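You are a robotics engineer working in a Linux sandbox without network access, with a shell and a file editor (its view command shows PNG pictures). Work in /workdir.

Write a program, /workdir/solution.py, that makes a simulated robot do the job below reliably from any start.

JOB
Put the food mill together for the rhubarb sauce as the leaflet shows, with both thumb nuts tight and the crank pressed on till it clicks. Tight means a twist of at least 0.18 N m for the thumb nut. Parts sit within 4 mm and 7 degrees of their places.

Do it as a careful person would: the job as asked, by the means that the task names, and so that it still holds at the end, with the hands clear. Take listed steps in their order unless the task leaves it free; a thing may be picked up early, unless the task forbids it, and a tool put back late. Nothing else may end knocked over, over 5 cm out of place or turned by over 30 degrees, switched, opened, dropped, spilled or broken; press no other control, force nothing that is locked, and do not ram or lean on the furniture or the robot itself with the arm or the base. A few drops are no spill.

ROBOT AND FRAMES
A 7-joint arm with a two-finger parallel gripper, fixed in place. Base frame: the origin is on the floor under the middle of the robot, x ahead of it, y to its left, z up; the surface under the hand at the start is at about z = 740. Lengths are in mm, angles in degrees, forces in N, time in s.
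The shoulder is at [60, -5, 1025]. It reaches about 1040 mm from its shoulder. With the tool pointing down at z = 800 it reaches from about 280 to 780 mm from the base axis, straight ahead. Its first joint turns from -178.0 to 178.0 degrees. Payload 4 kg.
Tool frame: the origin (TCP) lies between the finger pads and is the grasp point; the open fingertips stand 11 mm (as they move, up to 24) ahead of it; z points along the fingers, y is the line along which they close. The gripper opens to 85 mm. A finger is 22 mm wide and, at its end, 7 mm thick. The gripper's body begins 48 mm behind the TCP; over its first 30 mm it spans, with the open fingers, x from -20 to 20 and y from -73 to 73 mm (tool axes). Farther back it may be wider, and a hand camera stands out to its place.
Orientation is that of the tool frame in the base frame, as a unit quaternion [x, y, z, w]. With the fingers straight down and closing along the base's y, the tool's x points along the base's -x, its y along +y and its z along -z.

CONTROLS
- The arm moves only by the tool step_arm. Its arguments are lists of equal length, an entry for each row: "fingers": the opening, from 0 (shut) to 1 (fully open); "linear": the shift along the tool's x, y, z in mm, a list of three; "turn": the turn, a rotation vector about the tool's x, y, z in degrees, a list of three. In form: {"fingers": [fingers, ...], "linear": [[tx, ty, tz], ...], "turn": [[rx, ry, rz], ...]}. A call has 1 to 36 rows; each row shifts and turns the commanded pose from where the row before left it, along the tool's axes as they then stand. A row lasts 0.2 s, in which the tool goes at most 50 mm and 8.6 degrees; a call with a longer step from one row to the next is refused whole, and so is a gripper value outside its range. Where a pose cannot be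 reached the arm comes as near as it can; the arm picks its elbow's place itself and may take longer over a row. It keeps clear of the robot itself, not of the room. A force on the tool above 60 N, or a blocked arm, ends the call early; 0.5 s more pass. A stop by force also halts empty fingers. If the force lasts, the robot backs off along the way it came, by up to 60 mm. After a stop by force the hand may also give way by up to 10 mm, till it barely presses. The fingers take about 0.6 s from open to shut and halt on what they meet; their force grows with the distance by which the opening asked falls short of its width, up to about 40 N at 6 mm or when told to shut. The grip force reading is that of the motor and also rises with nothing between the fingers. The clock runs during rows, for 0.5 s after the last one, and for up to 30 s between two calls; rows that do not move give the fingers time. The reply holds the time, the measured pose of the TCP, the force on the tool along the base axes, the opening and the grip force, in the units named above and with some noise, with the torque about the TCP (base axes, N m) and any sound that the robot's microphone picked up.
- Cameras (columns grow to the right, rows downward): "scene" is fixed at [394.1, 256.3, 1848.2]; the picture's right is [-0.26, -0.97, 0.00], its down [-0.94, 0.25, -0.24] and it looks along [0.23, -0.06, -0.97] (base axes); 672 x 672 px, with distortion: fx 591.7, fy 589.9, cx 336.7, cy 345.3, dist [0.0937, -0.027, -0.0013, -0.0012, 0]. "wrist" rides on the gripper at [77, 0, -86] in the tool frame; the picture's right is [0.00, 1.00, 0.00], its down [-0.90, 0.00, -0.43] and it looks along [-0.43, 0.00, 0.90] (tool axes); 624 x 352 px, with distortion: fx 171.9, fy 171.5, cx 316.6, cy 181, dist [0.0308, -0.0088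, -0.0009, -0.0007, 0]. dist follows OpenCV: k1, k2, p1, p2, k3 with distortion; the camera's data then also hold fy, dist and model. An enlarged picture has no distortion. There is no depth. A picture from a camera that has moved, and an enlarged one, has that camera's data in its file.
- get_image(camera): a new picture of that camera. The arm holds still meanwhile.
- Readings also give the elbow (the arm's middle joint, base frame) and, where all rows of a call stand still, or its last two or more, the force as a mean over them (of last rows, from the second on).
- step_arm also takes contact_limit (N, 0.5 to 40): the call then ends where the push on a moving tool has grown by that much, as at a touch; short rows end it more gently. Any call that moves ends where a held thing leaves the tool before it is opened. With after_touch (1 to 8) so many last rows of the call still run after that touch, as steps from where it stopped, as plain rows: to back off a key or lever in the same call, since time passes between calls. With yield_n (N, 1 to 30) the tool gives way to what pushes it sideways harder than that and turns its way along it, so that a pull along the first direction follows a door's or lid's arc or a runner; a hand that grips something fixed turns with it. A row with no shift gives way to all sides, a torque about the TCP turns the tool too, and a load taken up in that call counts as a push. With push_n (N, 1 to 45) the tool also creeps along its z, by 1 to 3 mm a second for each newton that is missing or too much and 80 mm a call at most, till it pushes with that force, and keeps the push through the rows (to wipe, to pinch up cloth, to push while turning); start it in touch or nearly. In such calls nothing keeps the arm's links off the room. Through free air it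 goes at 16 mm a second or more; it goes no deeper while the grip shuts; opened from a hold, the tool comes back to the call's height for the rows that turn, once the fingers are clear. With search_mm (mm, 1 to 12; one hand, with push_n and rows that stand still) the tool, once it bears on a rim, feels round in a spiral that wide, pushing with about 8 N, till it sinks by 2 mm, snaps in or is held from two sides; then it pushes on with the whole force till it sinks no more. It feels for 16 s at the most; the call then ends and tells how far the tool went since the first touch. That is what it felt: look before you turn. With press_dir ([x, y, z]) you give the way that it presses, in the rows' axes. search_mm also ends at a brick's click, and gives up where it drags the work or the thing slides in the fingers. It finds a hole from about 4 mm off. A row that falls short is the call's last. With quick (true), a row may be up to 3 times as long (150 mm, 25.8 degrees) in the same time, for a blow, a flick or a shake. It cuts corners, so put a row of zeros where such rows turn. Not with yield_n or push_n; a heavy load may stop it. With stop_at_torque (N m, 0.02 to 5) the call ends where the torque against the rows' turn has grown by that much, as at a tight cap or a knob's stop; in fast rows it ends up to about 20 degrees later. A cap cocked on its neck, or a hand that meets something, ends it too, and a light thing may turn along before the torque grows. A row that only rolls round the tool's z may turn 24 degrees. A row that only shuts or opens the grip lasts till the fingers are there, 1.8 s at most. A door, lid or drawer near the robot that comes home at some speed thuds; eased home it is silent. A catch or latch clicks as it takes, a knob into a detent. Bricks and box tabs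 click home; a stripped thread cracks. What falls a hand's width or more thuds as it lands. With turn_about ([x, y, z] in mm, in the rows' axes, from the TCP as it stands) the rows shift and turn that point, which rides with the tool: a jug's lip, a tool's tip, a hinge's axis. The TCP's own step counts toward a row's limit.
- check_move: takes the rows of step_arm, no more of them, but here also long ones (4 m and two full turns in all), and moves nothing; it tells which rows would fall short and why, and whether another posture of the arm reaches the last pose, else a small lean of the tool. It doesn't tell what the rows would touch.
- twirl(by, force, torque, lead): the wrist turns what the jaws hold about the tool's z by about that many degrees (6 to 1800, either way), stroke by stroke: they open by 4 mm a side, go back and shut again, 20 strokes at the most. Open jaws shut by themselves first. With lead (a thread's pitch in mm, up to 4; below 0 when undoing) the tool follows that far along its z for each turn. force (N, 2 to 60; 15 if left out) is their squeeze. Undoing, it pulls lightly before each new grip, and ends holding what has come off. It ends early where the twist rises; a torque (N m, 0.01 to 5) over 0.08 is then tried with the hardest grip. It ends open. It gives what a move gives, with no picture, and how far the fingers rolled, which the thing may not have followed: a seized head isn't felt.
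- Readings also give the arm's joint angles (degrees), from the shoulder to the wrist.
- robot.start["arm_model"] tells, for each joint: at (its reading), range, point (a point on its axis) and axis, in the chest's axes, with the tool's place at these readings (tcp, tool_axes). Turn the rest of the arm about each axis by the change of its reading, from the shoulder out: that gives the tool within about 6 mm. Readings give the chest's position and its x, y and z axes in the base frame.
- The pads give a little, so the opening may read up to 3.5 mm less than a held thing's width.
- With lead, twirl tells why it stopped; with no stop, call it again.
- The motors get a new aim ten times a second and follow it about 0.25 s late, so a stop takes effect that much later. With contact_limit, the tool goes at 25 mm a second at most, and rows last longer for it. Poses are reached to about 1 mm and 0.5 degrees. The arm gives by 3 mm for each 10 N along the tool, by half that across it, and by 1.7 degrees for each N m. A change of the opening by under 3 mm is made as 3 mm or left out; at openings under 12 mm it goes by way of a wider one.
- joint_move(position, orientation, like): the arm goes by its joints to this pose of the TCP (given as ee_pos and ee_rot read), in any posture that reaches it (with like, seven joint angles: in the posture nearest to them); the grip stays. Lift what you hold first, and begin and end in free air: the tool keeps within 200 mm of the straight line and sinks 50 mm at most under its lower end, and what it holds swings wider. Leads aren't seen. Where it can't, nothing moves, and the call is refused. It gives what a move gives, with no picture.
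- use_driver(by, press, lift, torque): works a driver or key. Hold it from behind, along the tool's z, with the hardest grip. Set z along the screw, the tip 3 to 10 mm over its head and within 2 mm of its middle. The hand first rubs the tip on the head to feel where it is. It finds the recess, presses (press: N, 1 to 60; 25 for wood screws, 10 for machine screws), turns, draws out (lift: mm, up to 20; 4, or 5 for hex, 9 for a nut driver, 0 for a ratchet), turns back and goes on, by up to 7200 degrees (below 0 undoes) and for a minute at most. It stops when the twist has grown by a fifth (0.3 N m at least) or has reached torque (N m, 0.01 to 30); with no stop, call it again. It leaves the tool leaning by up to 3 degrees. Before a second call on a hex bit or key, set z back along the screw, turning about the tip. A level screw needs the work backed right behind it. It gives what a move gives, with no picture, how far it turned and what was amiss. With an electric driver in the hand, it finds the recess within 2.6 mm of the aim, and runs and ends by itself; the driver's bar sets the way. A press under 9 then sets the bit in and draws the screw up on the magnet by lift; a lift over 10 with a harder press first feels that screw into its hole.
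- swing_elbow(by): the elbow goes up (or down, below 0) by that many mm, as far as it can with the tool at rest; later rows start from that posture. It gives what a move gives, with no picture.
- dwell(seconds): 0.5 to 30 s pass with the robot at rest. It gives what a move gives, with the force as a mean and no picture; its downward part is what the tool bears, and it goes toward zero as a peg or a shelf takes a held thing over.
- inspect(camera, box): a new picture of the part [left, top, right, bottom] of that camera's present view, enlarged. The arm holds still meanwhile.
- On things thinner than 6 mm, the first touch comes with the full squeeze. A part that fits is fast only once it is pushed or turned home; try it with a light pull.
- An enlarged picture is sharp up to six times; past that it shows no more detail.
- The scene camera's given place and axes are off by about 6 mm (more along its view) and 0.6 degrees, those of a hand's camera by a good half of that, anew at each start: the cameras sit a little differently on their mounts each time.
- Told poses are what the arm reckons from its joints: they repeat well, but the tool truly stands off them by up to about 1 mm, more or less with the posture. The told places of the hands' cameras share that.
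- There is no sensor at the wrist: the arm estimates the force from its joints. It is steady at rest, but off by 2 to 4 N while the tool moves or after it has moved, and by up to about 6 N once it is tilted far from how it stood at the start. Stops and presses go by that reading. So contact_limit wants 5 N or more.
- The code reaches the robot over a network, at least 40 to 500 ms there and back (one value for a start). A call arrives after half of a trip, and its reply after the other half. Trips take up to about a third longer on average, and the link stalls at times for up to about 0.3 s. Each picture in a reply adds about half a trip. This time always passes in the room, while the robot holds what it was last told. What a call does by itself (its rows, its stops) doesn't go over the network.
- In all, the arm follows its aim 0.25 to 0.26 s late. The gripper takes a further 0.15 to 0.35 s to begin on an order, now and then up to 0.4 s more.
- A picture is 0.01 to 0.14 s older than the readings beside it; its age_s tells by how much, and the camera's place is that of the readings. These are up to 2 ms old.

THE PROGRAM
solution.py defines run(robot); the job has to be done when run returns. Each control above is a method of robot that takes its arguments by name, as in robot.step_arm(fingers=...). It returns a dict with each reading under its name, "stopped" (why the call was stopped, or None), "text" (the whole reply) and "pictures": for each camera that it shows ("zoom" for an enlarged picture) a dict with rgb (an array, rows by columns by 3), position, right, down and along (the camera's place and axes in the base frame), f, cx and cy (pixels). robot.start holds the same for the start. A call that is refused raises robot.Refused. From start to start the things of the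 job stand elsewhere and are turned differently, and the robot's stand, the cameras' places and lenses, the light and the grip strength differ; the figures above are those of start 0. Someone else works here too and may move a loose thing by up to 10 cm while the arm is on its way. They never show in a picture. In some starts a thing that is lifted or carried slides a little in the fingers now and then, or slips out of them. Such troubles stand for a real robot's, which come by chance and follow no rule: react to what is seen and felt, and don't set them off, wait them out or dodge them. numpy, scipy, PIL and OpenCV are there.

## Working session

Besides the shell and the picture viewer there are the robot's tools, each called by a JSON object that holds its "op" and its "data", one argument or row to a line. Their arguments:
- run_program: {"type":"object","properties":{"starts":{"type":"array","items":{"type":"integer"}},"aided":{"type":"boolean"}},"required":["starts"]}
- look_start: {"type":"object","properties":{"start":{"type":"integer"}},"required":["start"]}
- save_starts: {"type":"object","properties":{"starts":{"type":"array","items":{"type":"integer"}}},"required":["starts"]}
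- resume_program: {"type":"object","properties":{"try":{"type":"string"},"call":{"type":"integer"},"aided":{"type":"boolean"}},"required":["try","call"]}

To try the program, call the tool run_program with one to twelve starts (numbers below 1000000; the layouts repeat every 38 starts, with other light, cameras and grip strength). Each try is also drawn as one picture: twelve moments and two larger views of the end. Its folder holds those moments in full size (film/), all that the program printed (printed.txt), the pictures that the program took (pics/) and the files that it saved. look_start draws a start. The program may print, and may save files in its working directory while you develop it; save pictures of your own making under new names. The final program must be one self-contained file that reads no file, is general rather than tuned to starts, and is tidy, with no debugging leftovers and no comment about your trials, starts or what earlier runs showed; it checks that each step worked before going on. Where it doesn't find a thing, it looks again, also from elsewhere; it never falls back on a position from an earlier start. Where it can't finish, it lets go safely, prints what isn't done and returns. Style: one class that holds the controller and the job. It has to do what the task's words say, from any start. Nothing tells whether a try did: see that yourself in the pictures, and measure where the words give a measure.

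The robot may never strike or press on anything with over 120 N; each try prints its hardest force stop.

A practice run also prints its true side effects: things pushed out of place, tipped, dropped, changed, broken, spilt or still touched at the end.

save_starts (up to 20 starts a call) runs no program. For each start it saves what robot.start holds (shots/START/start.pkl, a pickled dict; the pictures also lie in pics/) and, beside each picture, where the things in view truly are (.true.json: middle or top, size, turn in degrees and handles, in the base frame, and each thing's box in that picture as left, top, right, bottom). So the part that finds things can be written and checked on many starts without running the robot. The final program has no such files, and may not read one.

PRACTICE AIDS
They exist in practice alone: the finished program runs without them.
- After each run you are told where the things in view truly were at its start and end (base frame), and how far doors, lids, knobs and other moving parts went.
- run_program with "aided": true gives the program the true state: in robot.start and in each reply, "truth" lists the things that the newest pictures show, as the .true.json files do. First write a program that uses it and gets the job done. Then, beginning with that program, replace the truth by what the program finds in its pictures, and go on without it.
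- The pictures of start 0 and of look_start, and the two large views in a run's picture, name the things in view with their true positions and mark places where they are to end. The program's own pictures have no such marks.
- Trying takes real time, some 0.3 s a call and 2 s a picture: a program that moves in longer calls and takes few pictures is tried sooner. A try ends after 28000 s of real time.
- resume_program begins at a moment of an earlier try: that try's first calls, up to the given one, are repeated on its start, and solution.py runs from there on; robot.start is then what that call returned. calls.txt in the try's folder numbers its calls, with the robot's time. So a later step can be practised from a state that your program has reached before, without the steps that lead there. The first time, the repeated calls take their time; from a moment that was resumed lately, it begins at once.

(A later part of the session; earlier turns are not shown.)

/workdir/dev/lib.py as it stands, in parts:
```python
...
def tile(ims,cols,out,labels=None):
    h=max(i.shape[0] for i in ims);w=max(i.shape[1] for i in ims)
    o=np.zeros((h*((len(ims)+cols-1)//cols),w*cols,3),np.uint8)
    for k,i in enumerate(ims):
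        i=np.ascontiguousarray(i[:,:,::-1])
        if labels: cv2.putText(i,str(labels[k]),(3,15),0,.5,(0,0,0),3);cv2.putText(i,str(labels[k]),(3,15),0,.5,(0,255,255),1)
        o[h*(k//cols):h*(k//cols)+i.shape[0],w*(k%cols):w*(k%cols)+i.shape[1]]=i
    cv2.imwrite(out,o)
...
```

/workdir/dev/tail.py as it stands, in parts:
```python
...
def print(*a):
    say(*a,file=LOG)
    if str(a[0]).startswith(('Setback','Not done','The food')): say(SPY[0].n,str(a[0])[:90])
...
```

```bash
cd /workdir; grep -n "==" runs/017_start41/log.txt | head -14; awk '/begin 9/{c++} c==1' runs/017_start41/log.txt | grep -v "swing\|#.* twist\|set_fingers" | cut -c1-220 | head -70
```

```text
31:== begin 0 bowl call 72 rt 362 cpu 62
66:== begin 1 leg call 114 rt 438 cpu 66
99:== begin 2 leg call 154 rt 502 cpu 69
132:== begin 3 leg call 194 rt 557 cpu 73
167:== begin 4 pan call 236 rt 623 cpu 78
201:== begin 5 sieve disc call 276 rt 700 cpu 86
235:== begin 6 paddle call 317 rt 766 cpu 89
268:== begin 7 spring call 357 rt 840 cpu 97
301:== begin 8 bridge call 398 rt 917 cpu 101
335:== begin 9 thumb nut call 440 rt 1011 cpu 110
485:== begin 9 thumb nut call 583 rt 1559 cpu 143
518:== begin 9 thumb nut call 624 rt 1705 cpu 169
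545:== begin 9 thumb nut call 660 rt 1806 cpu 189
572:== begin 9 thumb nut call 696 rt 1916 cpu 216
== begin 9 thumb nut call 440 rt 1011 cpu 110
@448 measure pan share 0.73 at [630.  150.1 858.1] tilt 0.6 yaw 2.7 moved [2.3 0.6]  err [ 0.6  0.1 -2.9] ttilt 0 tyaw 3
@448 measure paddle share 0.87 at [628.1 149.7 874.5] tilt 0.0 yaw 3.0 moved [1.4 0.1]  err [-0.9 -1.3 -2.5] ttilt 0 tyaw -177
@455 measure thumb nut share 0.84 at [ 619.5 -150.5  754.9] tilt 1.9 yaw -1.7 moved [3.8 2.8]  err [-0.5 -0.5 -1.1] ttilt 0 tyaw 131
  #460 take t880 p[619.7,-150.3,775.1] F[-2.8,0.0,-0.3] w38.4 g0.2 q[-15,53,0,76,1,52,13] cont=9
@461 pre thumb nut share 0.84 at [ 619.7 -150.5  754.9] tilt 0.0 yaw -91.7 moved [0.2 0. ]  err [-0.3 -0.5 -1.1] ttilt 0 tyaw 131
  #462 rise t884 p[619.7,-150.2,807.4] F[2.1,1.4,-1.5] w25.7 g39.2 q[-15,50,0,75,1,55,13]
@463 hold thumb nut share 0.78 at [ 619.7 -150.2  786.9] tilt 0.0 yaw -91.7 moved [0.3 0. ]  err [-0.3 -0.2 -1.1] ttilt 0 tyaw 131
   in hand vs plan [-0.01 -0.05  0.08  0.23  0.11 -0.06] pitch 0 bite 6 lean 0
@469 mill pan share 0.57 at [629.2 149.3 858.1] tilt 0.0 yaw 3.4 moved [1.1 0.7]  err [-0.3 -0.7 -2.9] ttilt 0 tyaw 3
@470 hold thumb nut share 0.86 at [703.8 153.6 922.2] tilt 0.1 yaw 2.8 moved [0.1 0. ]  err [-0.2 -0.4 -0.8] ttilt 0 tyaw -135
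   in hand vs plan [-0.01 -0.05  0.16  0.22  0.14 -0.06] pitch 0 bite 6 lean 0
  #471 insert t899 p[703.3,153.6,936.8] F[-1.0,-2.0,-1.6] w25.7 g39.9 q[13,56,-1,37,1,87,79]
  #472 insert t900 p[704.0,153.8,925.9] F[0.3,-0.2,1.4] w25.7 g39.4 q[13,56,-1,39,1,85,79] cont=8
  #473 insert t902 p[704.1,153.9,922.6] F[1.3,0.7,5.0] w25.1 g39.6 q[13,56,-1,39,1,85,79] cont=7
  #474 do_step t903 p[704.2,153.9,922.6] F[1.2,0.7,5.1] w25.1 g40.0 q[13,56,-1,39,1,85,79]
  #477 rise t910 p[704.4,153.7,951.4] F[1.8,0.3,0.0] w36.9 g0.0 q[17,56,14,34,-11,91,-6]
  ~480 truth new thumb nut [704.0, 155.0, 903.0] 129.0 0
@483 measure thumb nut share 0.89 at [704.  154.  902.1] tilt 0.4 yaw -86.3 moved [1.7 0.4]  err [ 0.  -1.  -0.9] ttilt 0 tyaw 129
  #487 tighten t948 p[703.9,153.8,914.8] F[0.1,-0.8,0.5] w36.9 g0.0 q[13,56,-1,40,1,84,16] cont=9
@491 stroke 120 total 210 took 0.00 lean 0  0.16 -0.08 -0.08 -0.03
@495 stroke 120 total 330 took 0.02 lean 0  -0.03 -0.06 -0.08 -0.05
@499 stroke 120 total 450 took 0.02 lean 0  -0.04 -0.10 -0.12 -0.17
@503 stroke 120 total 570 took 0.03 lean 0  -0.13 0.07 0.04 0.02
@507 stroke 120 total 690 took 0.01 lean 0  -0.02 -0.08 -0.09 -0.09
@511 stroke 120 total 810 took 0.01 lean 0  -0.05 -0.11 -0.12 -0.15
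@515 stroke 120 total 930 took -0.00 lean 0  -0.18 -0.11 -0.11 -0.03
@519 stroke 120 total 1050 took 0.02 lean 0  -0.03 -0.11 -0.13 -0.02
@523 stroke 120 total 1170 took 0.03 lean 0  -0.04 0.06 0.03 -0.07
@527 stroke 120 total 1290 took -0.01 lean 0  -0.08 -0.11 -0.10 -0.02
@531 stroke 120 total 1410 took -0.00 lean 0  -0.05 0.05 0.05 0.01
@535 stroke 120 total 1530 took 0.03 lean 0  0.02 -0.07 -0.10 -0.03
@539 stroke 120 total 1650 took 0.04 lean 0  0.01 -0.04 -0.08 -0.05
@543 stroke 120 total 1770 took 0.00 lean 0  -0.03 -0.10 -0.10 -0.02
@547 stroke 120 total 1890 took 0.02 lean 0  -0.03 -0.01 -0.03 0.01
@551 stroke 120 total 2010 took 0.03 lean 0  0.01 -0.04 -0.07 -0.07
@555 stroke 120 total 2130 took 0.00 lean 0  -0.04 -0.10 -0.10 -0.12
@559 stroke 30 total 2160 took 0.09 lean 0  -0.12 0.00 -0.09 -0.07
@564 stroke 30 total 2190 took 0.27 lean 0 [([630.0, 151.0, 886.0], -177.0), ([704.0, 154.0, 897.0], -154.0)] -0.03 0.21 -0.06 -0.04
@569 stroke 18 total 2208 took 0.27 lean 0 [([630.0, 151.0, 886.0], -177.0), ([703.0, 155.0, 897.0], -158.0)] -0.04 0.18 -0.09 0.00
@574 stroke 22 total 2230 took 0.31 lean 0 [([630.0, 151.0, 886.0], -177.0), ([704.0, 155.0, 897.0], -163.0)] 0.00 0.16 -0.15 -0.06
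  #575 rise t1163 p[703.7,154.2,947.0] F[0.2,1.4,-2.3] w37.2 g0.1 q[13,56,0,35,0,89,16]
@582 measure thumb nut share 0.88 at [703.2 154.2 896.2] tilt 1.8 yaw 2.0 moved [2.2 1.8]  err [-0.8 -0.8 -0.8] ttilt 0 tyaw -163
Setback: the thumb nut is not down on the bridge
  #583 rise t1175 p[622.6,138.4,1006.0] F[0.9,-0.6,0.9] w37.2 g0.1 q[14,28,1,79,-1,58,-44]
```

```bash
cd /workdir && for s in 38 41 43 45 46 47; do echo == $s; grep "measure pan\|measure stand" runs/017_start$s/log.txt | awk '{print}' | sed -e 's/measure //' -e 's/ttilt.*//' | cut -c1-150 | sed -n '1p;5,14p'; done
```

```text
== 38
@78 stand share 0.86 at [734.7 162.2 755.6] tilt 0.3 yaw 28.1 moved [1. 0.]  err [0.7 0.2 0.6] 
@206 stand share 0.81 at [734.8 162.4 755.5] tilt 0.0 yaw 28.0 moved [0.1 0.1]  err [0.8 0.4 0.5] 
@244 stand share 0.79 at [734.8 162.2 755.6] tilt 0.0 yaw 28.2 moved [0.2 0.2]  err [0.8 0.2 0.6] 
@250 pan share 0.85 at [766.3 543.1 784.4] tilt 0.2 yaw 53.2 moved [2.3 0.2]  err [0.1 1.5 0.4] 
@279 pan share 0.80 at [734.5 162.7 861.7] tilt 0.4 yaw 28.2 moved [0.6 0.4]  err [0.3 1.7 0.7] 
@285 pan share 0.79 at [734.5 162.9 861.7] tilt 0.0 yaw 28.2 moved [0.2 0. ]  err [0.2 1.8 0.7] 
@326 pan share 0.75 at [735.  162.8 861.2] tilt 0.6 yaw 28.2 moved [0.7 0.6]  err [0.7 1.7 0.1] 
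@368 pan share 0.75 at [734.8 162.7 861. ] tilt 0.8 yaw 28.2 moved [0.3 0.8]  err [ 0.5  1.7 -0. ] 
@412 pan share 0.75 at [735.1 162.9 861.1] tilt 0.8 yaw 28.2 moved [0.3 0.8]  err [ 0.8  0.8 -0. ] 
@456 pan share 0.72 at [735.7 162.6 859.4] tilt 0.6 yaw 28.7 moved [1.8 0.9]  err [ 1.3  1.5 -1.6] 
@519 pan share 0.79 at [735.9 162.4 859.4] tilt 0.0 yaw 27.6 moved [0.3 1.1]  err [ 1.7  1.4 -1.6] 
== 41
@72 stand share 0.87 at [629.6 150.2 754.5] tilt 0.1 yaw 2.9 moved [0.5 0.1]  err [-0.4 -0.8 -0.5] 
@200 stand share 0.76 at [629.4 150.6 754.4] tilt 0.0 yaw 2.8 moved [0.2 0. ]  err [-0.6 -0.4 -0.6] 
@242 stand share 0.72 at [629.4 150.5 754.5] tilt 0.0 yaw 3.0 moved [0.1 0.2]  err [-0.6 -0.5 -0.5] 
@248 pan share 0.77 at [671.6 500.4 782.4] tilt 0.4 yaw 132.9 moved [1.1 0.2]  err [-1.  -0.8 -1.6] 
@276 pan share 0.77 at [629.4 150.  859.9] tilt 0.8 yaw 2.7 moved [0.8 0.9]  err [-0.1  0.  -1.1] 
@282 pan share 0.77 at [628.9 150.  860.2] tilt 0.0 yaw 2.6 moved [0.5 0. ]  err [-0.5 -0.  -0.8] 
@323 pan share 0.74 at [628.6 150.2 860.4] tilt 0.0 yaw 2.6 moved [0.5 0. ]  err [-0.8  0.2 -0.6] 
@365 pan share 0.75 at [628.6 150.2 860.2] tilt 0.0 yaw 2.7 moved [0.2 0.1]  err [-0.8  0.2 -0.8] 
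@406 pan share 0.75 at [628.9 150.2 860.2] tilt 0.0 yaw 2.7 moved [0.3 0. ]  err [-0.5  0.2 -0.8] 
@448 pan share 0.73 at [630.  150.1 858.1] tilt 0.6 yaw 2.7 moved [2.3 0.6]  err [ 0.6  0.1 -2.9] 
@591 pan share 0.68 at [630.4 150.2 857.4] tilt 0.0 yaw 2.9 moved [0.8 0.2]  err [ 1.   0.2 -3.6] 
== 43
@71 stand share 0.87 at [546.  133.7 754.8] tilt 0.2 yaw 111.1 moved [2.4 0. ]  err [-0.   0.7 -0.2] 
@199 stand share 0.82 at [546.1 133.8 754.7] tilt 0.0 yaw 111.1 moved [0.2 0.1]  err [ 0.1  0.8 -0.3] 
@237 stand share 0.81 at [546.1 133.9 754.7] tilt 0.0 yaw 111.1 moved [0.2 0. ]  err [ 0.1  0.9 -0.3] 
@273 stand share 0.79 at [546.3 133.9 754.8] tilt 0.0 yaw 110.9 moved [0.2 0.2]  err [ 0.3  0.9 -0.2] 
@279 pan share 0.83 at [655.  547.6 783.7] tilt 0.1 yaw -144.5 moved [3.3 0.1]  err [ 0.2  0.3 -0.3] 
@305 pan share 0.76 at [546.6 134.7 860.2] tilt 0.2 yaw 110.7 moved [1.1 0.3]  err [ 0.1  0.5 -0.9] 
@311 pan share 0.78 at [546.4 134.8 860.3] tilt 0.0 yaw 110.7 moved [0.3 0. ]  err [-0.   0.6 -0.7] 
@356 pan share 0.79 at [546.3 134.9 860.3] tilt 0.0 yaw 110.8 moved [0.2 0.1]  err [-0.2  0.7 -0.7] 
@399 pan share 0.78 at [546.2 134.8 860.1] tilt 0.0 yaw 110.7 moved [0.2 0.1]  err [-0.2  0.6 -0.9] 
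@443 pan share 0.74 at [547.1 135.  859.9] tilt 0.4 yaw 110.1 moved [1.  0.7]  err [ 0.7  0.9 -1. ] 
@485 pan share 0.77 at [547.5 134.6 859.9] tilt 0.0 yaw 110.0 moved [0.5 0.2]  err [ 1.1  0.5 -1.1] 
== 45
@80 stand share 0.89 at [526.3 145.5 752.7] tilt 0.3 yaw 28.7 moved [1. 0.]  err [ 0.3 -0.5 -2.3] 
@204 stand share 0.79 at [526.3 145.5 752.7] tilt 0.0 yaw 28.6 moved [0.3 0. ]  err [ 0.3 -0.5 -2.3] 
@242 stand share 0.77 at [526.4 145.5 752.7] tilt 0.0 yaw 28.7 moved [0.1 0.1]  err [ 0.4 -0.5 -2.3] 
@249 pan share 0.83 at [704.7 496.2 782.1] tilt 0.1 yaw 119.7 moved [2.2 0.3]  err [ 1.9 -0.3 -1.9] 
@280 pan share 0.80 at [526.4 144.9 859.1] tilt 0.3 yaw 148.6 moved [0.8 0.3]  err [-0.3 -0.8 -1.9] 
@286 pan share 0.80 at [526.5 145.1 858.9] tilt 0.0 yaw 148.6 moved [0.3 0. ]  err [-0.1 -0.6 -2.1] 
@328 pan share 0.79 at [527.1 145.3 858.4] tilt 0.0 yaw 148.6 moved [0.8 0. ]  err [ 0.5 -0.4 -2.6] 
@370 pan share 0.83 at [526.3 144.9 858.7] tilt 0.0 yaw 148.6 moved [0.9 0. ]  err [-0.3 -0.7 -2.3] 
@418 pan share 0.77 at [526.6 144.9 858.4] tilt 0.0 yaw 148.6 moved [0.4 0.1]  err [-0.1 -0.8 -2.6] 
@461 pan share 0.79 at [526.6 145.4 859. ] tilt 0.0 yaw 148.6 moved [0.8 0. ]  err [-0.1 -0.2 -2. ] 
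@504 pan share 0.74 at [527.5 144.9 856.3] tilt 0.0 yaw 148.2 moved [2.8 0.4]  err [ 0.8 -0.8 -4.7] 
== 46
@73 stand share 0.88 at [713.3  98.1 754.1] tilt 0.1 yaw 77.1 moved [0.6 0. ]  err [-0.7  1.1 -0.9] 
@199 stand share 0.79 at [713.2  98.1 753.8] tilt 0.0 yaw 77.0 moved [0.4 0.1]  err [-0.8  1.1 -1.2] 
@235 stand share 0.75 at [713.3  98.2 754. ] tilt 0.0 yaw 77.4 moved [0.2 0.4]  err [-0.7  1.2 -1. ] 
@241 pan share 0.84 at [757.2 456.7 783. ] tilt 0.5 yaw 154.7 moved [0.9 0.6]  err [-0.7  0.6 -1. ] 
@267 pan share 0.79 at [713.7  98.3 860.1] tilt 0.6 yaw 77.6 moved [0.4 0.6]  err [-1.1  1.2 -0.8] 
@273 pan share 0.78 at [713.8  98.5 860.2] tilt 0.0 yaw 77.7 moved [0.2 0. ]  err [-1.   1.4 -0.8] 
@315 pan share 0.79 at [713.9  98.4 860.1] tilt 0.0 yaw 77.7 moved [0.1 0. ]  err [-0.9  1.3 -0.9] 
@357 pan share 0.79 at [714.   98.2 859.9] tilt 0.0 yaw 77.7 moved [0.3 0. ]  err [-0.8  1.2 -1.1] 
@403 pan share 0.80 at [714.3  98.3 859.9] tilt 0.0 yaw 77.7 moved [0.3 0. ]  err [-0.5  1.3 -1.1] 
@445 pan share 0.77 at [714.7  98.8 857.9] tilt 0.0 yaw 78.0 moved [2.  0.4]  err [-0.1  1.7 -3.1] 
@492 pan share 0.78 at [714.   98.2 858. ] tilt 0.0 yaw 77.4 moved [1.  0.6]  err [ 0.2  1.2 -3. ] 
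== 47
@77 stand share 0.87 at [515.4  94.9 754.8] tilt 0.2 yaw 82.4 moved [1.3 0. ]  err [-0.6  0.9 -0.2] 
@205 stand share 0.85 at [515.4  94.9 754.7] tilt 0.0 yaw 82.2 moved [0.2 0.2]  err [-0.6  0.9 -0.3] 
@245 stand share 0.80 at [515.5  94.8 754.8] tilt 0.0 yaw 82.3 moved [0.1 0.1]  err [-0.5  0.8 -0.2] 
@281 stand share 0.80 at [515.4  94.9 754.6] tilt 0.0 yaw 82.2 moved [0.2 0.1]  err [-0.6  0.9 -0.4] 
@287 pan share 0.83 at [594.7 449.8 783.9] tilt 0.2 yaw -166.7 moved [2.6 0.1]  err [-0.2  0.1 -0.1] 
@317 pan share 0.84 at [515.3  94.7 861.3] tilt 0.2 yaw -157.7 moved [0.7 0.2]  err [-0.3  0.3  0.2] 
@323 pan share 0.82 at [515.3  94.7 861.1] tilt 0.0 yaw -157.7 moved [0.2 0. ]  err [-0.3  0.4  0.1] 
@364 pan share 0.79 at [515.4  94.9 860.9] tilt 0.0 yaw -157.6 moved [0.3 0.1]  err [-0.2  0.5 -0.1] 
@408 pan share 0.81 at [515.   94.7 860.7] tilt 0.0 yaw -157.7 moved [0.5 0. ]  err [-0.6  0.3 -0.3] 
@488 pan share 0.79 at [515.4  94.9 861.1] tilt 0.0 yaw -157.6 moved [0.6 0. ]  err [-0.2  0.6  0.1] 
@529 pan share 0.78 at [515.5  94.9 860.5] tilt 0.0 yaw -157.6 moved [0.6 0. ]  err [-0.   0.5 -0.5] 
```

```bash
cd /workdir && ls runs/017_start41/v | grep 044; python - <<'E'
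exec(open('/workdir/dev/lib.py').read())
ims=[]
for f in ['runs/017_start41/v/0448_measure_pan0.jpg','runs/017_start41/v/0448_measure_pan1.jpg']:
    ims.append(cv2.imread(f)[:,:,::-1])
print([i.shape for i in ims])
tile([cv2.resize(i,None,fx=1.4,fy=1.4,interpolation=cv2.INTER_CUBIC) for i in ims],2,'t.png')
E
```

```text
0440_measure.pkl
0440_measure_bridge0.jpg
0440_measure_bridge1.jpg
0448_measure.pkl
0448_measure_paddle0.jpg
0448_measure_paddle1.jpg
0448_measure_pan0.jpg
0448_measure_pan1.jpg
[(350, 624, 3), (350, 624, 3)]
```

View /workdir/t.png

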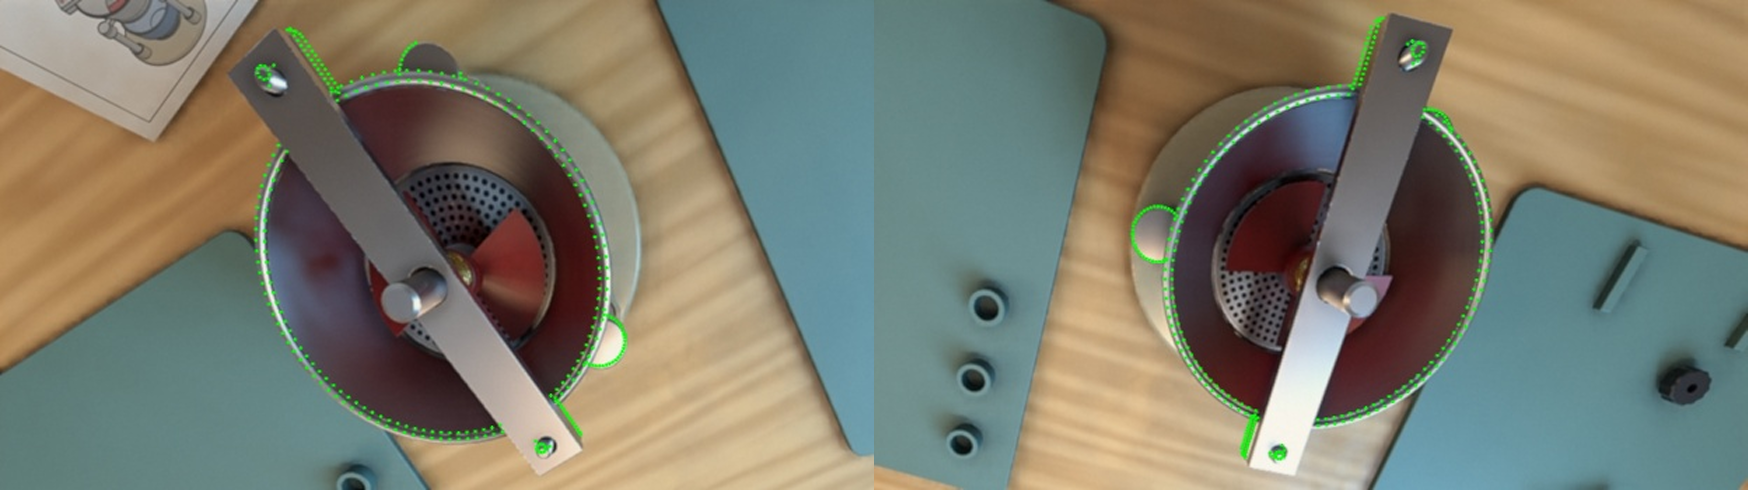

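```bash
cd /workdir && for p in "38 515 540" "40 625 648" "46 462 484"; do set -- $p; echo "=== $1"; awk -v a=$2 -v b=$3 '{ if (match($0,/[#@~][0-9]+/)) {n=substr($0,RSTART+1,RLENGTH-1)+0} if (n>=a-40&&n<=b) print}' runs/017_start$1/log.txt | grep -v "#.* swing" | cut -c1-200 | tail -22; done
```

```text
=== 38
@499 pre thumb nut share 0.93 at [ 604.7 -242.1  755.8] tilt 0.0 yaw -179.6 moved [0.8 0. ]  err [ 0.7  0.9 -0.2] ttilt 0 tyaw -78
  #500 rise t971 p[604.6,-234.7,806.5] F[-3.2,1.1,-3.0] w25.3 g40.1 q[-10,49,3,83,31,47,-100]
@501 hold thumb nut share 0.87 at [ 604.7 -242.3  785.7] tilt 0.1 yaw -179.5 moved [2.7 0. ]  err [ 0.7  0.7 -2.3] ttilt 0 tyaw -78
   in hand vs plan [-0.8  -0.    1.9   0.01  0.1  -0.17] pitch 25 bite 6 lean 25
@509 mill pan share 0.82 at [733.2 162.2 859.4] tilt 0.0 yaw 28.3 moved [2.5 0.4]  err [-1.1  1.1 -1.6] ttilt 0 tyaw 28
@519 measure pan share 0.79 at [735.9 162.4 859.4] tilt 0.0 yaw 27.6 moved [0.3 1.1]  err [ 1.7  1.4 -1.6] ttilt 0 tyaw 28
@519 measure paddle share 0.74 at [737.  162.3 876.7] tilt 0.0 yaw -151.8 moved [0.3 1.3]  err [ 2.   0.3 -1.3] ttilt 1 tyaw -152
@525 hold thumb nut share 0.93 at [801.4 196.4 924.1] tilt 0.3 yaw -32.4 moved [0.1 0. ]  err [ 0.4 -0.6 -1.9] ttilt 0 tyaw 69
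   in hand vs plan [-0.8   0.    1.77  0.01  0.06 -0.15] pitch 25 bite 6 lean 25
  #526 insert t1017 p[797.5,190.0,938.5] F[-3.4,-1.0,-1.4] w24.9 g39.9 q[6,59,-1,36,-19,70,55]
  #527 insert t1019 p[797.2,190.1,927.6] F[-2.5,-1.1,-1.5] w24.9 g40.1 q[6,59,-1,38,-19,68,55] cont=8
  #528 insert t1020 p[798.0,190.2,923.4] F[-1.8,1.2,1.0] w24.9 g39.9 q[6,59,-2,38,-19,68,55] cont=7
  #529 do_step t1022 p[798.3,190.4,923.4] F[-1.9,1.2,2.2] w24.9 g39.6 q[6,59,-2,38,-19,68,55]
  #530 twist t1024 p[795.0,200.4,922.4] F[-0.7,-0.5,1.7] w24.9 g39.7 q[33,63,40,35,-16,71,-47]
  #531 set_fingers t1027 p[794.5,199.8,923.5] F[-1.5,-2.0,-2.2] w36.7 g0.1 q[33,62,39,36,-16,71,-47] heard: thud
  #532 rise t1029 p[795.1,200.9,951.6] F[0.3,1.0,-3.0] w36.7 g0.1 q[32,62,39,31,-16,76,-47]
  ~536 truth new thumb nut [825.0, 133.0, 750.0] 112.0 26
@539 measure thumb nut share 0.31 at [806.1 199.5 884.2] tilt 12.5 yaw -124.0 moved [18.2 12.5]  err [-18.9  66.5 134.2] ttilt 26 tyaw 112
@539 measure thumb nut share 0.54 at [819.8 203.2 899.9] tilt 106.0 yaw -137.2 moved [26.6 10.3]  err [ -5.2  70.2 149.9] ttilt 26 tyaw 112
Setback: the thumb nut is not to be seen in its place
  #540 rise t1046 p[725.1,216.9,1016.5] F[-0.8,0.7,-3.7] w36.7 g0.1 q[18,46,0,44,1,75,-4]
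== begin 9 thumb nut call 540 rt 1386 cpu 215
=== 40
  #622 take t1052 p[538.3,-263.6,766.3] F[1.7,1.2,-0.7] w37.3 g0.1 q[-19,48,3,92,19,36,-84] cont=9
  #623 set_fingers t1054 p[538.1,-262.9,766.1] F[1.3,0.6,-0.5] w24.8 g38.3 q[-19,48,4,93,20,36,-85]
@623 pre thumb nut share 0.86 at [ 538.6 -267.6  746.9] tilt 0.0 yaw 179.4 moved [0.2 0. ]  err [ 0.6  0.4 -1.1] ttilt 0 tyaw 121
  #624 rise t1055 p[538.1,-263.1,799.1] F[3.0,0.0,-2.2] w24.8 g38.8 q[-19,44,3,92,19,40,-83]
@625 hold thumb nut share 0.83 at [ 538.1 -267.7  777.8] tilt 0.4 yaw 179.2 moved [2. 0.]  err [ 0.1  1.3 -2.2] ttilt 0 tyaw 121
   in hand vs plan [-0.45 -0.04  1.6   0.14  0.31  0.23] pitch 15 bite 6 lean 15
@633 mill pan share 0.77 at [692.9 152.8 858.7] tilt 0.0 yaw -165.1 moved [1.2 0.6]  err [ 1.2 -0.9 -2.3] ttilt 0 tyaw -166
@634 hold thumb nut share 0.92 at [764.4 172.3 922.7] tilt 0.3 yaw -30.8 moved [0. 0.]  err [-0.6 -0.7 -2.3] ttilt 0 tyaw -89
   in hand vs plan [-0.45 -0.04  1.58  0.14  0.31  0.25] pitch 15 bite 6 lean 15
  #635 insert t1073 p[762.4,168.4,938.1] F[2.1,0.2,1.0] w24.8 g38.7 q[8,58,-2,34,-10,79,52]
  #636 insert t1074 p[762.5,168.2,927.5] F[1.5,0.6,-0.5] w24.8 g39.1 q[8,58,-2,36,-10,77,52] cont=8
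  #637 insert t1076 p[763.4,168.0,923.4] F[0.8,1.1,2.9] w25.1 g39.3 q[8,58,-2,37,-10,75,52] cont=7
  #638 do_step t1077 p[763.4,167.9,923.4] F[0.9,1.0,3.2] w25.1 g38.5 q[8,58,-2,37,-10,75,52]
  #639 twist t1080 p[761.7,174.6,923.2] F[1.1,0.2,2.2] w25.1 g38.7 q[26,58,26,38,-12,76,-42]
  #640 set_fingers t1081 p[761.1,174.3,920.2] F[1.7,-0.2,-1.1] w37.3 g0.1 q[26,59,26,38,-12,76,-42] heard: thud
  #641 rise t1082 p[761.5,174.0,952.2] F[2.9,0.4,-0.4] w37.3 g0.1 q[25,58,26,32,-12,81,-43]
  ~644 truth new thumb nut [816.0, 262.0, 752.0] 103.0 90
@647 measure thumb nut share 0.31 at [762.9 172.6 888.1] tilt 9.2 yaw -121.4 moved [13.1  9.2]  err [141.9  37.6  -8.9] ttilt 0 tyaw -40
@647 measure thumb nut share 0.54 at [762.3 171.1 879.9] tilt 17.3 yaw -120.0 moved [29.7 69.3]  err [141.3  36.1 -17.1] ttilt 0 tyaw -40
Setback: the thumb nut is not to be seen in its place
  #648 rise t1100 p[692.7,150.0,1031.3] F[2.5,0.7,-0.9] w37.3 g0.1 q[13,55,-3,22,2,103,45]
== begin 10 thumb nut call 648 rt 1523 cpu 151
=== 46
  #456 take t764 p[647.1,-316.2,770.4] F[1.4,-0.6,-0.2] w38.4 g0.0 q[-33,64,0,51,-10,65,-23] cont=9
  #457 set_fingers t766 p[648.0,-315.7,770.5] F[1.1,-1.5,-0.3] w25.6 g38.8 q[-33,64,0,50,-10,66,-23]
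@457 pre thumb nut share 0.91 at [ 649.9 -313.   748.4] tilt 16.8 yaw -151.0 moved [0.3 0. ]  err [-0.1  1.  -0.6] ttilt 15 tyaw 35
  #458 rise t767 p[647.7,-312.6,801.5] F[0.5,-2.2,0.0] w25.6 g38.9 q[-33,62,0,50,-10,68,-24]
@459 hold thumb nut share 0.93 at [ 650.  -309.7  779.1] tilt 16.8 yaw -151.0 moved [0.3 0. ]  err [-0.   2.3 -0.9] ttilt 15 tyaw 33
   in hand vs plan [ 0.75  0.02  0.42 -0.09  0.1  -0.12] pitch 10 bite 4 lean 10
@469 mill pan share 0.81 at [714.2  97.4 857.9] tilt 0.0 yaw 78.0 moved [1.5 0.1]  err [-0.6  0.3 -3.1] ttilt 0 tyaw 78
@470 hold thumb nut share 0.90 at [729.8 171.4 921.9] tilt 0.2 yaw -42.0 moved [0.7 0. ]  err [-1.2  0.4 -2.1] ttilt 2 tyaw 141
   in hand vs plan [ 0.75  0.02  1.14 -0.09  0.11 -0.16] pitch 10 bite 4 lean 10
  #471 insert t787 p[727.0,168.1,939.0] F[0.2,-1.3,0.4] w25.6 g38.9 q[11,52,0,45,-6,75,38]
  #472 insert t789 p[727.0,168.2,928.5] F[0.3,-1.8,-0.1] w25.6 g38.7 q[11,52,0,46,-6,73,38] cont=8
  #473 insert t790 p[727.1,168.4,925.4] F[-0.1,-2.7,5.2] w25.2 g39.4 q[11,52,0,47,-6,72,38] cont=7
  #474 do_step t791 p[727.1,168.3,925.6] F[-0.4,-3.3,5.8] w25.2 g38.6 q[11,52,0,47,-6,73,38]
  #475 twist t794 p[726.7,175.2,926.4] F[-0.7,0.6,6.0] w25.2 g39.0 q[26,56,24,42,-12,79,-53]
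  #476 set_fingers t796 p[726.6,175.3,926.3] F[-0.3,0.4,1.4] w37.2 g0.0 q[26,56,24,42,-12,79,-53] heard: thud
  #477 rise t798 p[726.7,174.0,955.1] F[0.3,-0.3,1.7] w37.2 g0.1 q[25,56,24,36,-12,84,-54]
  ~480 truth new thumb nut [539.0, 91.0, 747.0] -161.0 180
@483 measure thumb nut share 0.38 at [730.5 171.9 896.8] tilt 14.7 yaw -125.2 moved [ 3.5 14.7]  err [191.5  80.9 149.8] ttilt 180 tyaw -161
@483 measure thumb nut share 0.46 at [729.  170.5 899.8] tilt 85.7 yaw 56.6 moved [21.6 91.9]  err [190.   79.5 152.8] ttilt 180 tyaw -161
Setback: the thumb nut is not to be seen in its place
  #484 rise t815 p[676.8,198.1,1030.1] F[0.9,-0.1,-0.5] w37.2 g0.1 q[18,54,0,23,0,102,-3]
== begin 9 thumb nut call 484 rt 967 cpu 113
```

```bash
cd /workdir && cat > dev/seg.sh <<'E'
#!/bin/bash
# seg.sh run_start a b [filter-out]
awk -v a=$2 -v b=$3 '{ if (match($0,/[#@~][0-9]+/)) {n=substr($0,RSTART+1,RLENGTH-1)+0} if (n>=a&&n<=b) print}' /workdir/runs/$1/log.txt | grep -v "${4:-XXXX}" | sed -e 's/thumb //g' -e 's/  */ /g' | cut -c1-${W:-190}
E
chmod +x dev/seg.sh; dev/seg.sh 017_start48 545 612 "swing" | tail -62
```

```text
@549 measure pan share 0.74 at [704.1 200.7 860.9] tilt 0.0 yaw 45.3 moved [0.3 0.1] err [-0.3 0. -0.1] ttilt 0 tyaw 45
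@549 measure paddle share 0.90 at [703.9 200.8 877.2] tilt 0.0 yaw 44.5 moved [0.1 0.1] err [-0.1 -0.2 0.2] ttilt 0 tyaw -136
@555 measure nut share 0.87 at [ 580.8 -200.2 755.8] tilt 1.2 yaw -4.2 moved [1.1 2.2] err [-0.2 -0.2 -0.2] ttilt 0 tyaw -133
 #556 set_fingers t1005 p[505.3,-165.9,836.0] F[-0.3,-1.5,0.5] w38.4 g0.1 q[-20,30,0,114,0,21,-45]
 #560 take t1018 p[576.9,-203.5,774.6] F[-0.8,0.4,-0.2] w38.4 g0.1 q[-34,49,-3,90,-27,40,99] cont=9
 #561 set_fingers t1019 p[576.6,-203.8,774.6] F[-0.7,0.6,0.2] w25.6 g36.0 q[-34,49,-3,90,-27,40,99]
@561 pre nut share 0.90 at [ 581. -200.4 755.8] tilt 0.0 yaw -44.2 moved [0.2 0. ] err [ 0. -0.4 -0.2] ttilt 0 tyaw -133
 #562 rise t1021 p[576.5,-200.7,806.6] F[-0.4,-1.5,-0.5] w25.6 g36.0 q[-34,46,-2,90,-26,44,97]
@563 hold nut share 0.87 at [ 580.4 -196.7 786.3] tilt 0.1 yaw -44.3 moved [1.5 0. ] err [-0.6 0.3 -1.7] ttilt 0 tyaw -133
 in hand vs plan [-0.75 0.03 0.73 -0.12 0.06 0.25] pitch 20 bite 6 lean 20
@571 mill pan share 0.70 at [704.4 200.9 860.9] tilt 0.0 yaw 45.6 moved [0.3 0.4] err [-0. 0.2 -0.1] ttilt 0 tyaw 45
@572 hold nut share 0.88 at [756.2 253.1 924.8] tilt 0.2 yaw -29.8 moved [0.7 0. ] err [ 0.2 0.1 -1.2] ttilt 0 tyaw -119
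 in hand vs plan [-0.75 0.03 1.41 -0.12 0.06 0.28] pitch 20 bite 6 lean 20
 #573 insert t1038 p[753.7,248.4,939.5] F[0.1,-1.3,1.3] w25.6 g35.8 q[14,56,1,40,-16,71,50]
 #574 insert t1040 p[753.3,248.2,929.2] F[-0.3,-0.6,1.9] w25.6 g35.9 q[14,56,1,41,-16,70,51] cont=8
 #575 insert t1042 p[753.7,248.5,922.8] F[0.4,-2.1,1.1] w25.6 g35.8 q[14,56,1,42,-16,69,51] cont=7
 #576 do_step t1042 p[754.0,248.5,922.7] F[0.2,-2.1,3.2] w25.6 g36.3 q[14,56,1,42,-16,69,51]
 #577 twist t1045 p[750.5,256.2,922.2] F[1.0,-0.1,3.0] w25.6 g36.1 q[37,60,34,37,-14,74,-49]
 #578 set_fingers t1047 p[750.7,256.2,921.4] F[0.5,-0.7,-0.1] w37.6 g0.0 q[37,60,34,38,-14,74,-49]
 #579 rise t1048 p[751.3,255.2,953.2] F[-0.3,-1.0,-0.3] w37.6 g0.0 q[35,60,34,33,-14,79,-49]
 ~583 truth new nut [757.0, 253.0, 903.0] 151.0 0
@586 measure nut share 0.85 at [756.4 253.3 902.8] tilt 1.3 yaw -122.6 moved [0.4 1.3] err [-0.6 0.3 -0.2] ttilt 0 tyaw 151
 #587 set_fingers t1068 p[678.0,266.4,986.3] F[0.5,-0.5,-1.4] w37.6 g0.0 q[23,42,-1,57,1,66,-4]
 #590 tighten t1077 p[754.6,245.8,916.2] F[1.6,-1.5,-1.7] w37.6 g0.1 q[10,59,1,40,-24,72,-110] cont=9
 #591 set_fingers t1078 p[754.5,245.7,916.7] F[1.4,-1.6,-1.6] w24.8 g17.3 q[10,59,1,40,-24,72,-110]
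 #592 twist t1082 p[748.6,254.2,916.6] F[1.4,-0.2,0.0] w24.8 g17.5 q[52,78,104,61,-88,83,-175] out of reach, approached as far as the arm can: row 11 (row 11: joint 
 #593 set_fingers t1084 p[748.8,254.5,916.6] F[0.8,0.0,0.1] w36.8 g0.1 q[52,78,104,60,-88,83,-175]
 #594 twist t1087 p[755.7,245.1,915.6] F[0.9,0.0,0.0] w36.8 g0.0 q[11,76,86,2,-111,101,-100] out of reach, approached as far as the arm can: row 13 (row 13: joint 
@594 stroke 120 total 210 took -0.06 lean 25 0.02 -0.19 -0.13 -0.05
 #597 set_fingers t1097 p[754.5,245.5,920.6] F[1.9,-1.9,2.5] w24.0 g0.1 q[10,59,1,39,-24,73,-110] stopped in row 2: the held thing left the tool; the commanded pose is 
 #598 twist t1101 p[747.9,255.0,919.2] F[0.4,-2.9,-0.1] w21.1 g0.1 q[53,76,100,61,-84,80,-175] out of reach, approached as far as the arm can: row 11 (row 11: joint 
 #599 set_fingers t1103 p[748.0,254.0,919.1] F[0.6,-3.8,-1.7] w37.1 g0.0 q[53,76,100,61,-84,80,-175]
 #600 twist t1106 p[755.6,245.3,918.1] F[0.7,0.2,0.9] w37.1 g0.1 q[11,75,84,2,-109,101,-100] out of reach, approached as far as the arm can: row 13 (row 13: joint 
@600 stroke 120 total 330 took -0.07 lean 25 0.03 -0.04 0.02 0.07
 #603 set_fingers t1114 p[754.4,245.9,916.2] F[0.8,-1.2,0.4] w23.7 g17.4 q[10,59,0,39,-24,72,-110]
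 #604 twist t1118 p[748.2,254.2,917.1] F[-1.0,-1.0,-0.3] w24.0 g18.5 q[53,78,104,60,-88,83,-176] out of reach, approached as far as the arm can: row 11 (row 11: joint 
 #605 set_fingers t1120 p[748.5,254.2,916.0] F[1.1,-1.9,-1.2] w37.1 g0.1 q[53,78,104,61,-88,83,-175]
 #606 twist t1124 p[755.7,245.5,916.0] F[0.8,-0.7,-0.7] w37.1 g0.1 q[11,75,84,2,-109,101,-100] out of reach, approached as far as the arm can: row 13 (row 13: joint 
@606 stroke 120 total 450 took -0.03 lean 25 0.00 0.02 0.05 0.03
 #609 set_fingers t1132 p[754.6,245.4,916.0] F[-0.3,-0.7,-0.4] w22.4 g3.4 q[10,59,0,40,-24,72,-110] stopped in row 2: the held thing left the tool; the commanded pose is 
Setback: the nut is not between the fingers
 #610 set_fingers t1134 p[754.6,245.4,916.0] F[-0.2,-0.6,-0.6] w34.7 g0.0 q[10,59,0,40,-24,72,-110]
 #611 rise t1135 p[754.1,245.2,948.5] F[1.1,-0.1,-1.1] w34.7 g0.0 q[10,58,1,35,-24,77,-111]
== begin 9 nut call 611 rt 1482 cpu 192
```

```bash
cd /workdir && dev/seg.sh 017_start40 678 745 | tail -45
```

```text
 #696 rise t1190 p[806.4,259.7,834.6] F[2.5,-0.6,0.9] w23.5 g39.0 q[20,72,-2,21,4,72,-7]
== begin 10 nut call 696 rt 1666 cpu 198
 #697 swing t1193 p[799.1,257.0,890.1] F[1.5,0.8,-0.3] w23.5 g38.4 q[20,69,-2,18,4,78,-7]
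 #698 swing t1193 p[799.3,257.2,889.8] F[1.9,0.4,0.2] w23.5 g39.0 q[20,69,-2,19,4,78,-7]
 #699 swing t1198 p[583.5,206.8,1052.3] F[2.5,1.0,0.5] w23.5 g38.9 q[20,37,-4,54,2,90,-9]
 #700 swing t1198 p[583.9,206.5,1052.3] F[3.0,0.3,-0.4] w23.5 g39.2 q[20,36,-2,54,1,90,-8]
 #704 swing t1202 p[620.5,55.4,1052.0] F[3.0,0.6,0.5] w23.5 g38.9 q[5,36,-1,54,0,89,8]
 #705 swing t1203 p[620.4,55.7,1052.0] F[2.9,0.8,0.3] w23.5 g38.7 q[5,36,-1,54,0,89,8]
@708 measure pan share 0.78 at [694.3 153.6 858.1] tilt 0.0 yaw -166.3 moved [0.5 0.4] err [ 1.4 -0.1 -2.9] ttilt 0 tyaw -166
@708 measure paddle share 0.91 at [693.2 152.3 875.2] tilt 0.0 yaw -166.5 moved [0.4 0.3] err [ 0.2 0.3 -2.8] ttilt 0 tyaw 13
 #709 swing t1209 p[652.3,-17.6,933.5] F[1.7,0.6,-1.1] w23.5 g38.5 q[-10,46,-12,60,3,77,56]
 #710 swing t1210 p[652.2,-16.8,932.9] F[2.4,1.9,-0.5] w23.5 g38.4 q[-5,45,-1,60,-5,77,61]
 #711 swing t1213 p[650.8,-97.6,813.9] F[2.7,1.2,-0.6] w23.5 g38.5 q[-20,55,-13,65,1,64,107]
 #712 swing t1214 p[650.7,-97.3,814.0] F[2.7,0.8,-0.5] w23.5 g38.7 q[-15,54,-2,65,-9,65,114]
@714 hold nut share 0.87 at [650.5 -96. 795. ] tilt 89.9 yaw 5.9 moved [0.5 0.1] err [ 0.5 0. -1. ] ttilt 94 tyaw -177
 in hand vs plan [ 0.66 0.03 0.26 -0.14 -0.03 -0.61] pitch 100 bite 5 lean 10
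 #715 set_down t1217 p[650.1,-98.2,784.6] F[1.3,1.4,-1.1] w23.5 g39.1 q[-15,56,-2,66,-9,62,114] cont=7
 #716 set_down t1218 p[650.4,-98.0,778.8] F[1.8,0.5,-1.8] w23.5 g38.8 q[-15,57,-2,66,-9,61,114] cont=7
 #717 set_fingers t1220 p[650.5,-98.0,778.9] F[1.8,0.7,-1.7] w36.7 g0.0 q[-15,57,-2,66,-9,61,114]
 #718 rise t1221 p[650.7,-98.4,810.6] F[1.3,0.7,-0.6] w36.7 g0.0 q[-15,54,0,65,-10,65,114]
Setback: this hold on the nut no longer suits its place
 #719 rise t1223 p[650.7,-98.3,843.3] F[1.9,0.4,-1.0] w36.7 g0.0 q[-15,52,-1,63,-10,69,113]
== begin 10 nut call 719 rt 1708 cpu 201
 #720 swing t1225 p[640.6,94.5,1023.7] F[0.1,0.7,-0.1] w36.7 g0.1 q[9,41,0,51,0,88,94]
 ~722 truth new nut [650.0, -97.0, 760.0] -175.0 90
 #724 swing t1232 p[666.4,78.2,1023.6] F[1.7,0.3,0.0] w36.7 g0.1 q[8,45,1,43,-1,92,7]
@727 measure pan share 0.75 at [694. 153.9 858.4] tilt 0.4 yaw -165.8 moved [0.5 0.6] err [ 1.2 0.2 -2.6] ttilt 0 tyaw -166
@727 measure paddle share 0.93 at [693.2 152.4 875.7] tilt 0.0 yaw -166.4 moved [0.3 0.4] err [ 0.2 0.4 -2.3] ttilt 0 tyaw 13
 #728 swing t1240 p[599.1,-128.5,858.3] F[2.4,0.5,-1.0] w36.7 g0.1 q[-13,43,2,79,-1,58,5]
 #731 swing t1244 p[567.7,-87.4,839.8] F[1.4,-0.4,-0.2] w36.7 g0.0 q[-10,33,0,106,-1,26,47]
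@733 measure nut share 0.79 at [649.9 -97. 759.3] tilt 88.9 yaw 5.3 moved [1. 1.] err [-0.1 0. -0.7] ttilt 90 tyaw -175
 #734 set_fingers t1276 p[567.8,-87.6,839.6] F[1.5,-0.3,-0.2] w36.7 g0.1 q[-10,33,0,106,-1,26,47]
 #735 swing t1286 p[647.1,-49.3,839.8] F[2.6,0.7,-2.7] w36.7 g0.0 q[17,57,2,71,44,71,-121]
 #736 swing t1287 p[647.2,-49.4,806.6] F[3.0,0.8,-0.8] w36.7 g0.0 q[17,60,3,72,44,68,-123]
 #739 take t1291 p[648.8,-80.3,774.5] F[2.9,2.1,-2.2] w36.7 g0.1 q[15,62,4,73,45,63,-124] cont=9
 #740 set_fingers t1292 p[648.7,-80.4,774.4] F[3.4,2.1,-1.4] w23.5 g38.6 q[15,62,4,73,45,63,-124]
@740 pre nut share 0.83 at [649.8 -97.3 759.3] tilt 88.9 yaw -174.3 moved [0.4 0. ] err [-0.2 -0.3 -0.7] ttilt 90 tyaw -175
 #741 rise t1294 p[648.1,-79.8,807.0] F[2.4,2.3,-2.0] w23.5 g38.8 q[14,59,3,73,46,65,-122]
@742 hold nut share 0.73 at [649.1 -97.1 791.5] tilt 88.8 yaw -174.4 moved [0.4 0.1] err [ 0.1 -0.1 -1.5] ttilt 90 tyaw -174
 in hand vs plan [ 0. -0. 0.58 0. 0.02 0.22] pitch -45 bite 3 lean 44
Setback: no free way for the hand
 #743 rise t1299 p[648.1,-79.4,838.4] F[3.0,1.0,-1.3] w23.5 g38.9 q[14,56,3,73,45,68,-120]
== begin 10 nut call 743 rt 1823 cpu 242
 #744 swing t1306 p[595.4,229.1,1052.6] F[2.8,0.8,-0.4] w23.5 g38.7 q[16,41,-19,47,13,94,-106]
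 #745 swing t1307 p[595.8,228.3,1052.6] F[1.6,0.9,-0.1] w23.5 g38.7 q[23,40,1,48,0,93,-99]
```

```bash
cd /workdir && W=420 dev/seg.sh 017_start39 0 75 | tail -32
```

```text
 #20 swing t41 p[494.0,308.8,1047.4] F[0.1,0.5,0.4] w85.2 g0.0 q[33,32,-3,63,0,85,68]
 #21 swing t44 p[666.6,71.9,1011.0] F[0.6,0.6,-1.3] w85.2 g0.1 q[5,45,-3,45,1,90,102]
 #22 swing t47 p[683.8,-246.3,959.6] F[0.9,0.6,0.1] w85.2 g0.1 q[-22,58,-2,28,2,94,136]
 ~24 truth new mill parts board [650.0, -70.0, 750.0] -90.0 0
 #25 swing t51 p[704.4,-129.2,889.2] F[-0.1,-1.7,-0.3] w85.2 g0.0 q[-13,47,14,68,-32,58,136]
 #26 swing t54 p[595.7,-228.6,865.6] F[0.6,-1.3,-1.2] w85.2 g0.0 q[-1,36,34,109,-71,23,138]
 #29 swing t59 p[650.8,-142.1,847.9] F[0.0,-1.3,-0.3] w85.2 g0.1 q[-10,43,16,85,-35,46,91]
 #30 swing t62 p[649.8,-200.2,859.1] F[0.7,0.2,-0.9] w85.2 g0.1 q[-19,52,0,59,0,69,44]
 ~32 truth new sieve disc [653.0, -313.0, 751.0] 178.0 0
 #33 swing t69 p[671.8,-200.9,849.4] F[0.8,-1.0,-1.8] w85.2 g0.1 q[-18,56,1,54,-1,71,-46]
 #36 swing t73 p[678.8,-102.2,838.7] F[1.2,-3.7,-2.0] w85.2 g0.0 q[-4,46,18,81,-33,46,-31]
 #37 swing t75 p[620.7,-157.4,865.6] F[2.2,-0.6,-0.8] w85.2 g0.0 q[10,37,37,109,-67,21,-15]
 #40 swing t81 p[682.3,-73.2,870.7] F[0.9,-1.6,-0.2] w85.2 g0.0 q[-2,44,19,79,-33,50,-77]
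 #41 swing t85 p[677.0,-165.0,918.8] F[0.8,0.8,0.0] w85.2 g0.0 q[-15,52,1,49,-1,80,-139]
 ~43 truth new food mill leaflet [975.0, 158.0, 873.0] -102.0 0
@ cal None
Setback: the views of the sieve disc do not agree
 #44 rise t88 p[676.5,-164.4,952.2] F[0.5,-0.3,-1.0] w85.2 g0.1 q[-14,51,2,45,-1,85,-139]
 #45 swing t89 p[677.4,-164.2,1000.0] F[1.0,-0.1,-1.1] w85.2 g0.0 q[-14,51,2,36,-2,93,-139]
 #47 swing t93 p[626.7,120.7,1036.2] F[1.4,-1.6,0.2] w85.2 g0.1 q[13,39,2,52,-1,89,-103]
 #48 swing t96 p[454.7,320.2,1059.4] F[1.4,-0.1,0.2] w85.2 g0.1 q[39,28,1,68,0,85,-69]
 #49 swing t98 p[232.7,390.9,1067.4] F[1.7,0.0,0.3] w85.2 g0.1 q[65,16,-1,83,0,81,-34]
 #50 swing t101 p[39.6,339.8,1059.8] F[1.1,0.2,1.0] w85.2 g0.0 q[90,5,-4,99,0,76,2]
@65 survey stand 0.87 [617 206] t0; leaflet 0.90 [872 170] t1; board 0.80 [644 -77] t0; board 0.69 [637 490] t0; pan 0.82 [706 572] t1; bowl 0.98 [517 537] t0; disc 0.84 [ 647 -319] t1; bridge 0.83 [764 -78] t0; paddle 1.27 [508 53] t0; leg 1.04 [586 385] t0; leg 1.04 [536 380] t0; leg 1.01 [636 390] t0; crank 1.18 [ 478 -110] t61; spring 0.93 [ 564 -213] t53; nut 1.25 [ 579 -150] t4; nut 1.17 [ 604 -202] t1;
 #67 swing t131 p[251.4,366.9,1037.6] F[1.6,-0.1,-0.8] w85.2 g0.1 q[59,12,-4,95,0,68,35]
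 #68 swing t133 p[471.5,254.7,1012.1] F[-1.1,0.9,-1.0] w85.2 g0.0 q[30,19,-1,91,-1,60,70]
 #69 swing t136 p[610.8,7.2,983.1] F[0.3,-0.9,1.1] w85.2 g0.0 q[0,26,0,87,-1,52,104]
 #70 swing t138 p[591.7,-305.8,952.2] F[-0.8,0.0,-2.0] w85.2 g0.0 q[-32,32,-2,84,1,44,136]
Setback: no free way for the hand
 #73 rise t142 p[591.4,-301.2,984.2] F[-0.4,-0.1,-1.3] w85.2 g0.0 q[-31,30,-2,81,1,49,135]
 #74 swing t144 p[608.1,10.8,1008.0] F[-0.9,-2.7,-0.6] w85.2 g0.0 q[0,24,-1,85,1,56,102]
 #75 swing t147 p[468.3,253.8,1028.0] F[1.6,-1.7,-1.1] w85.2 g0.1 q[30,18,-3,90,1,63,68]
```

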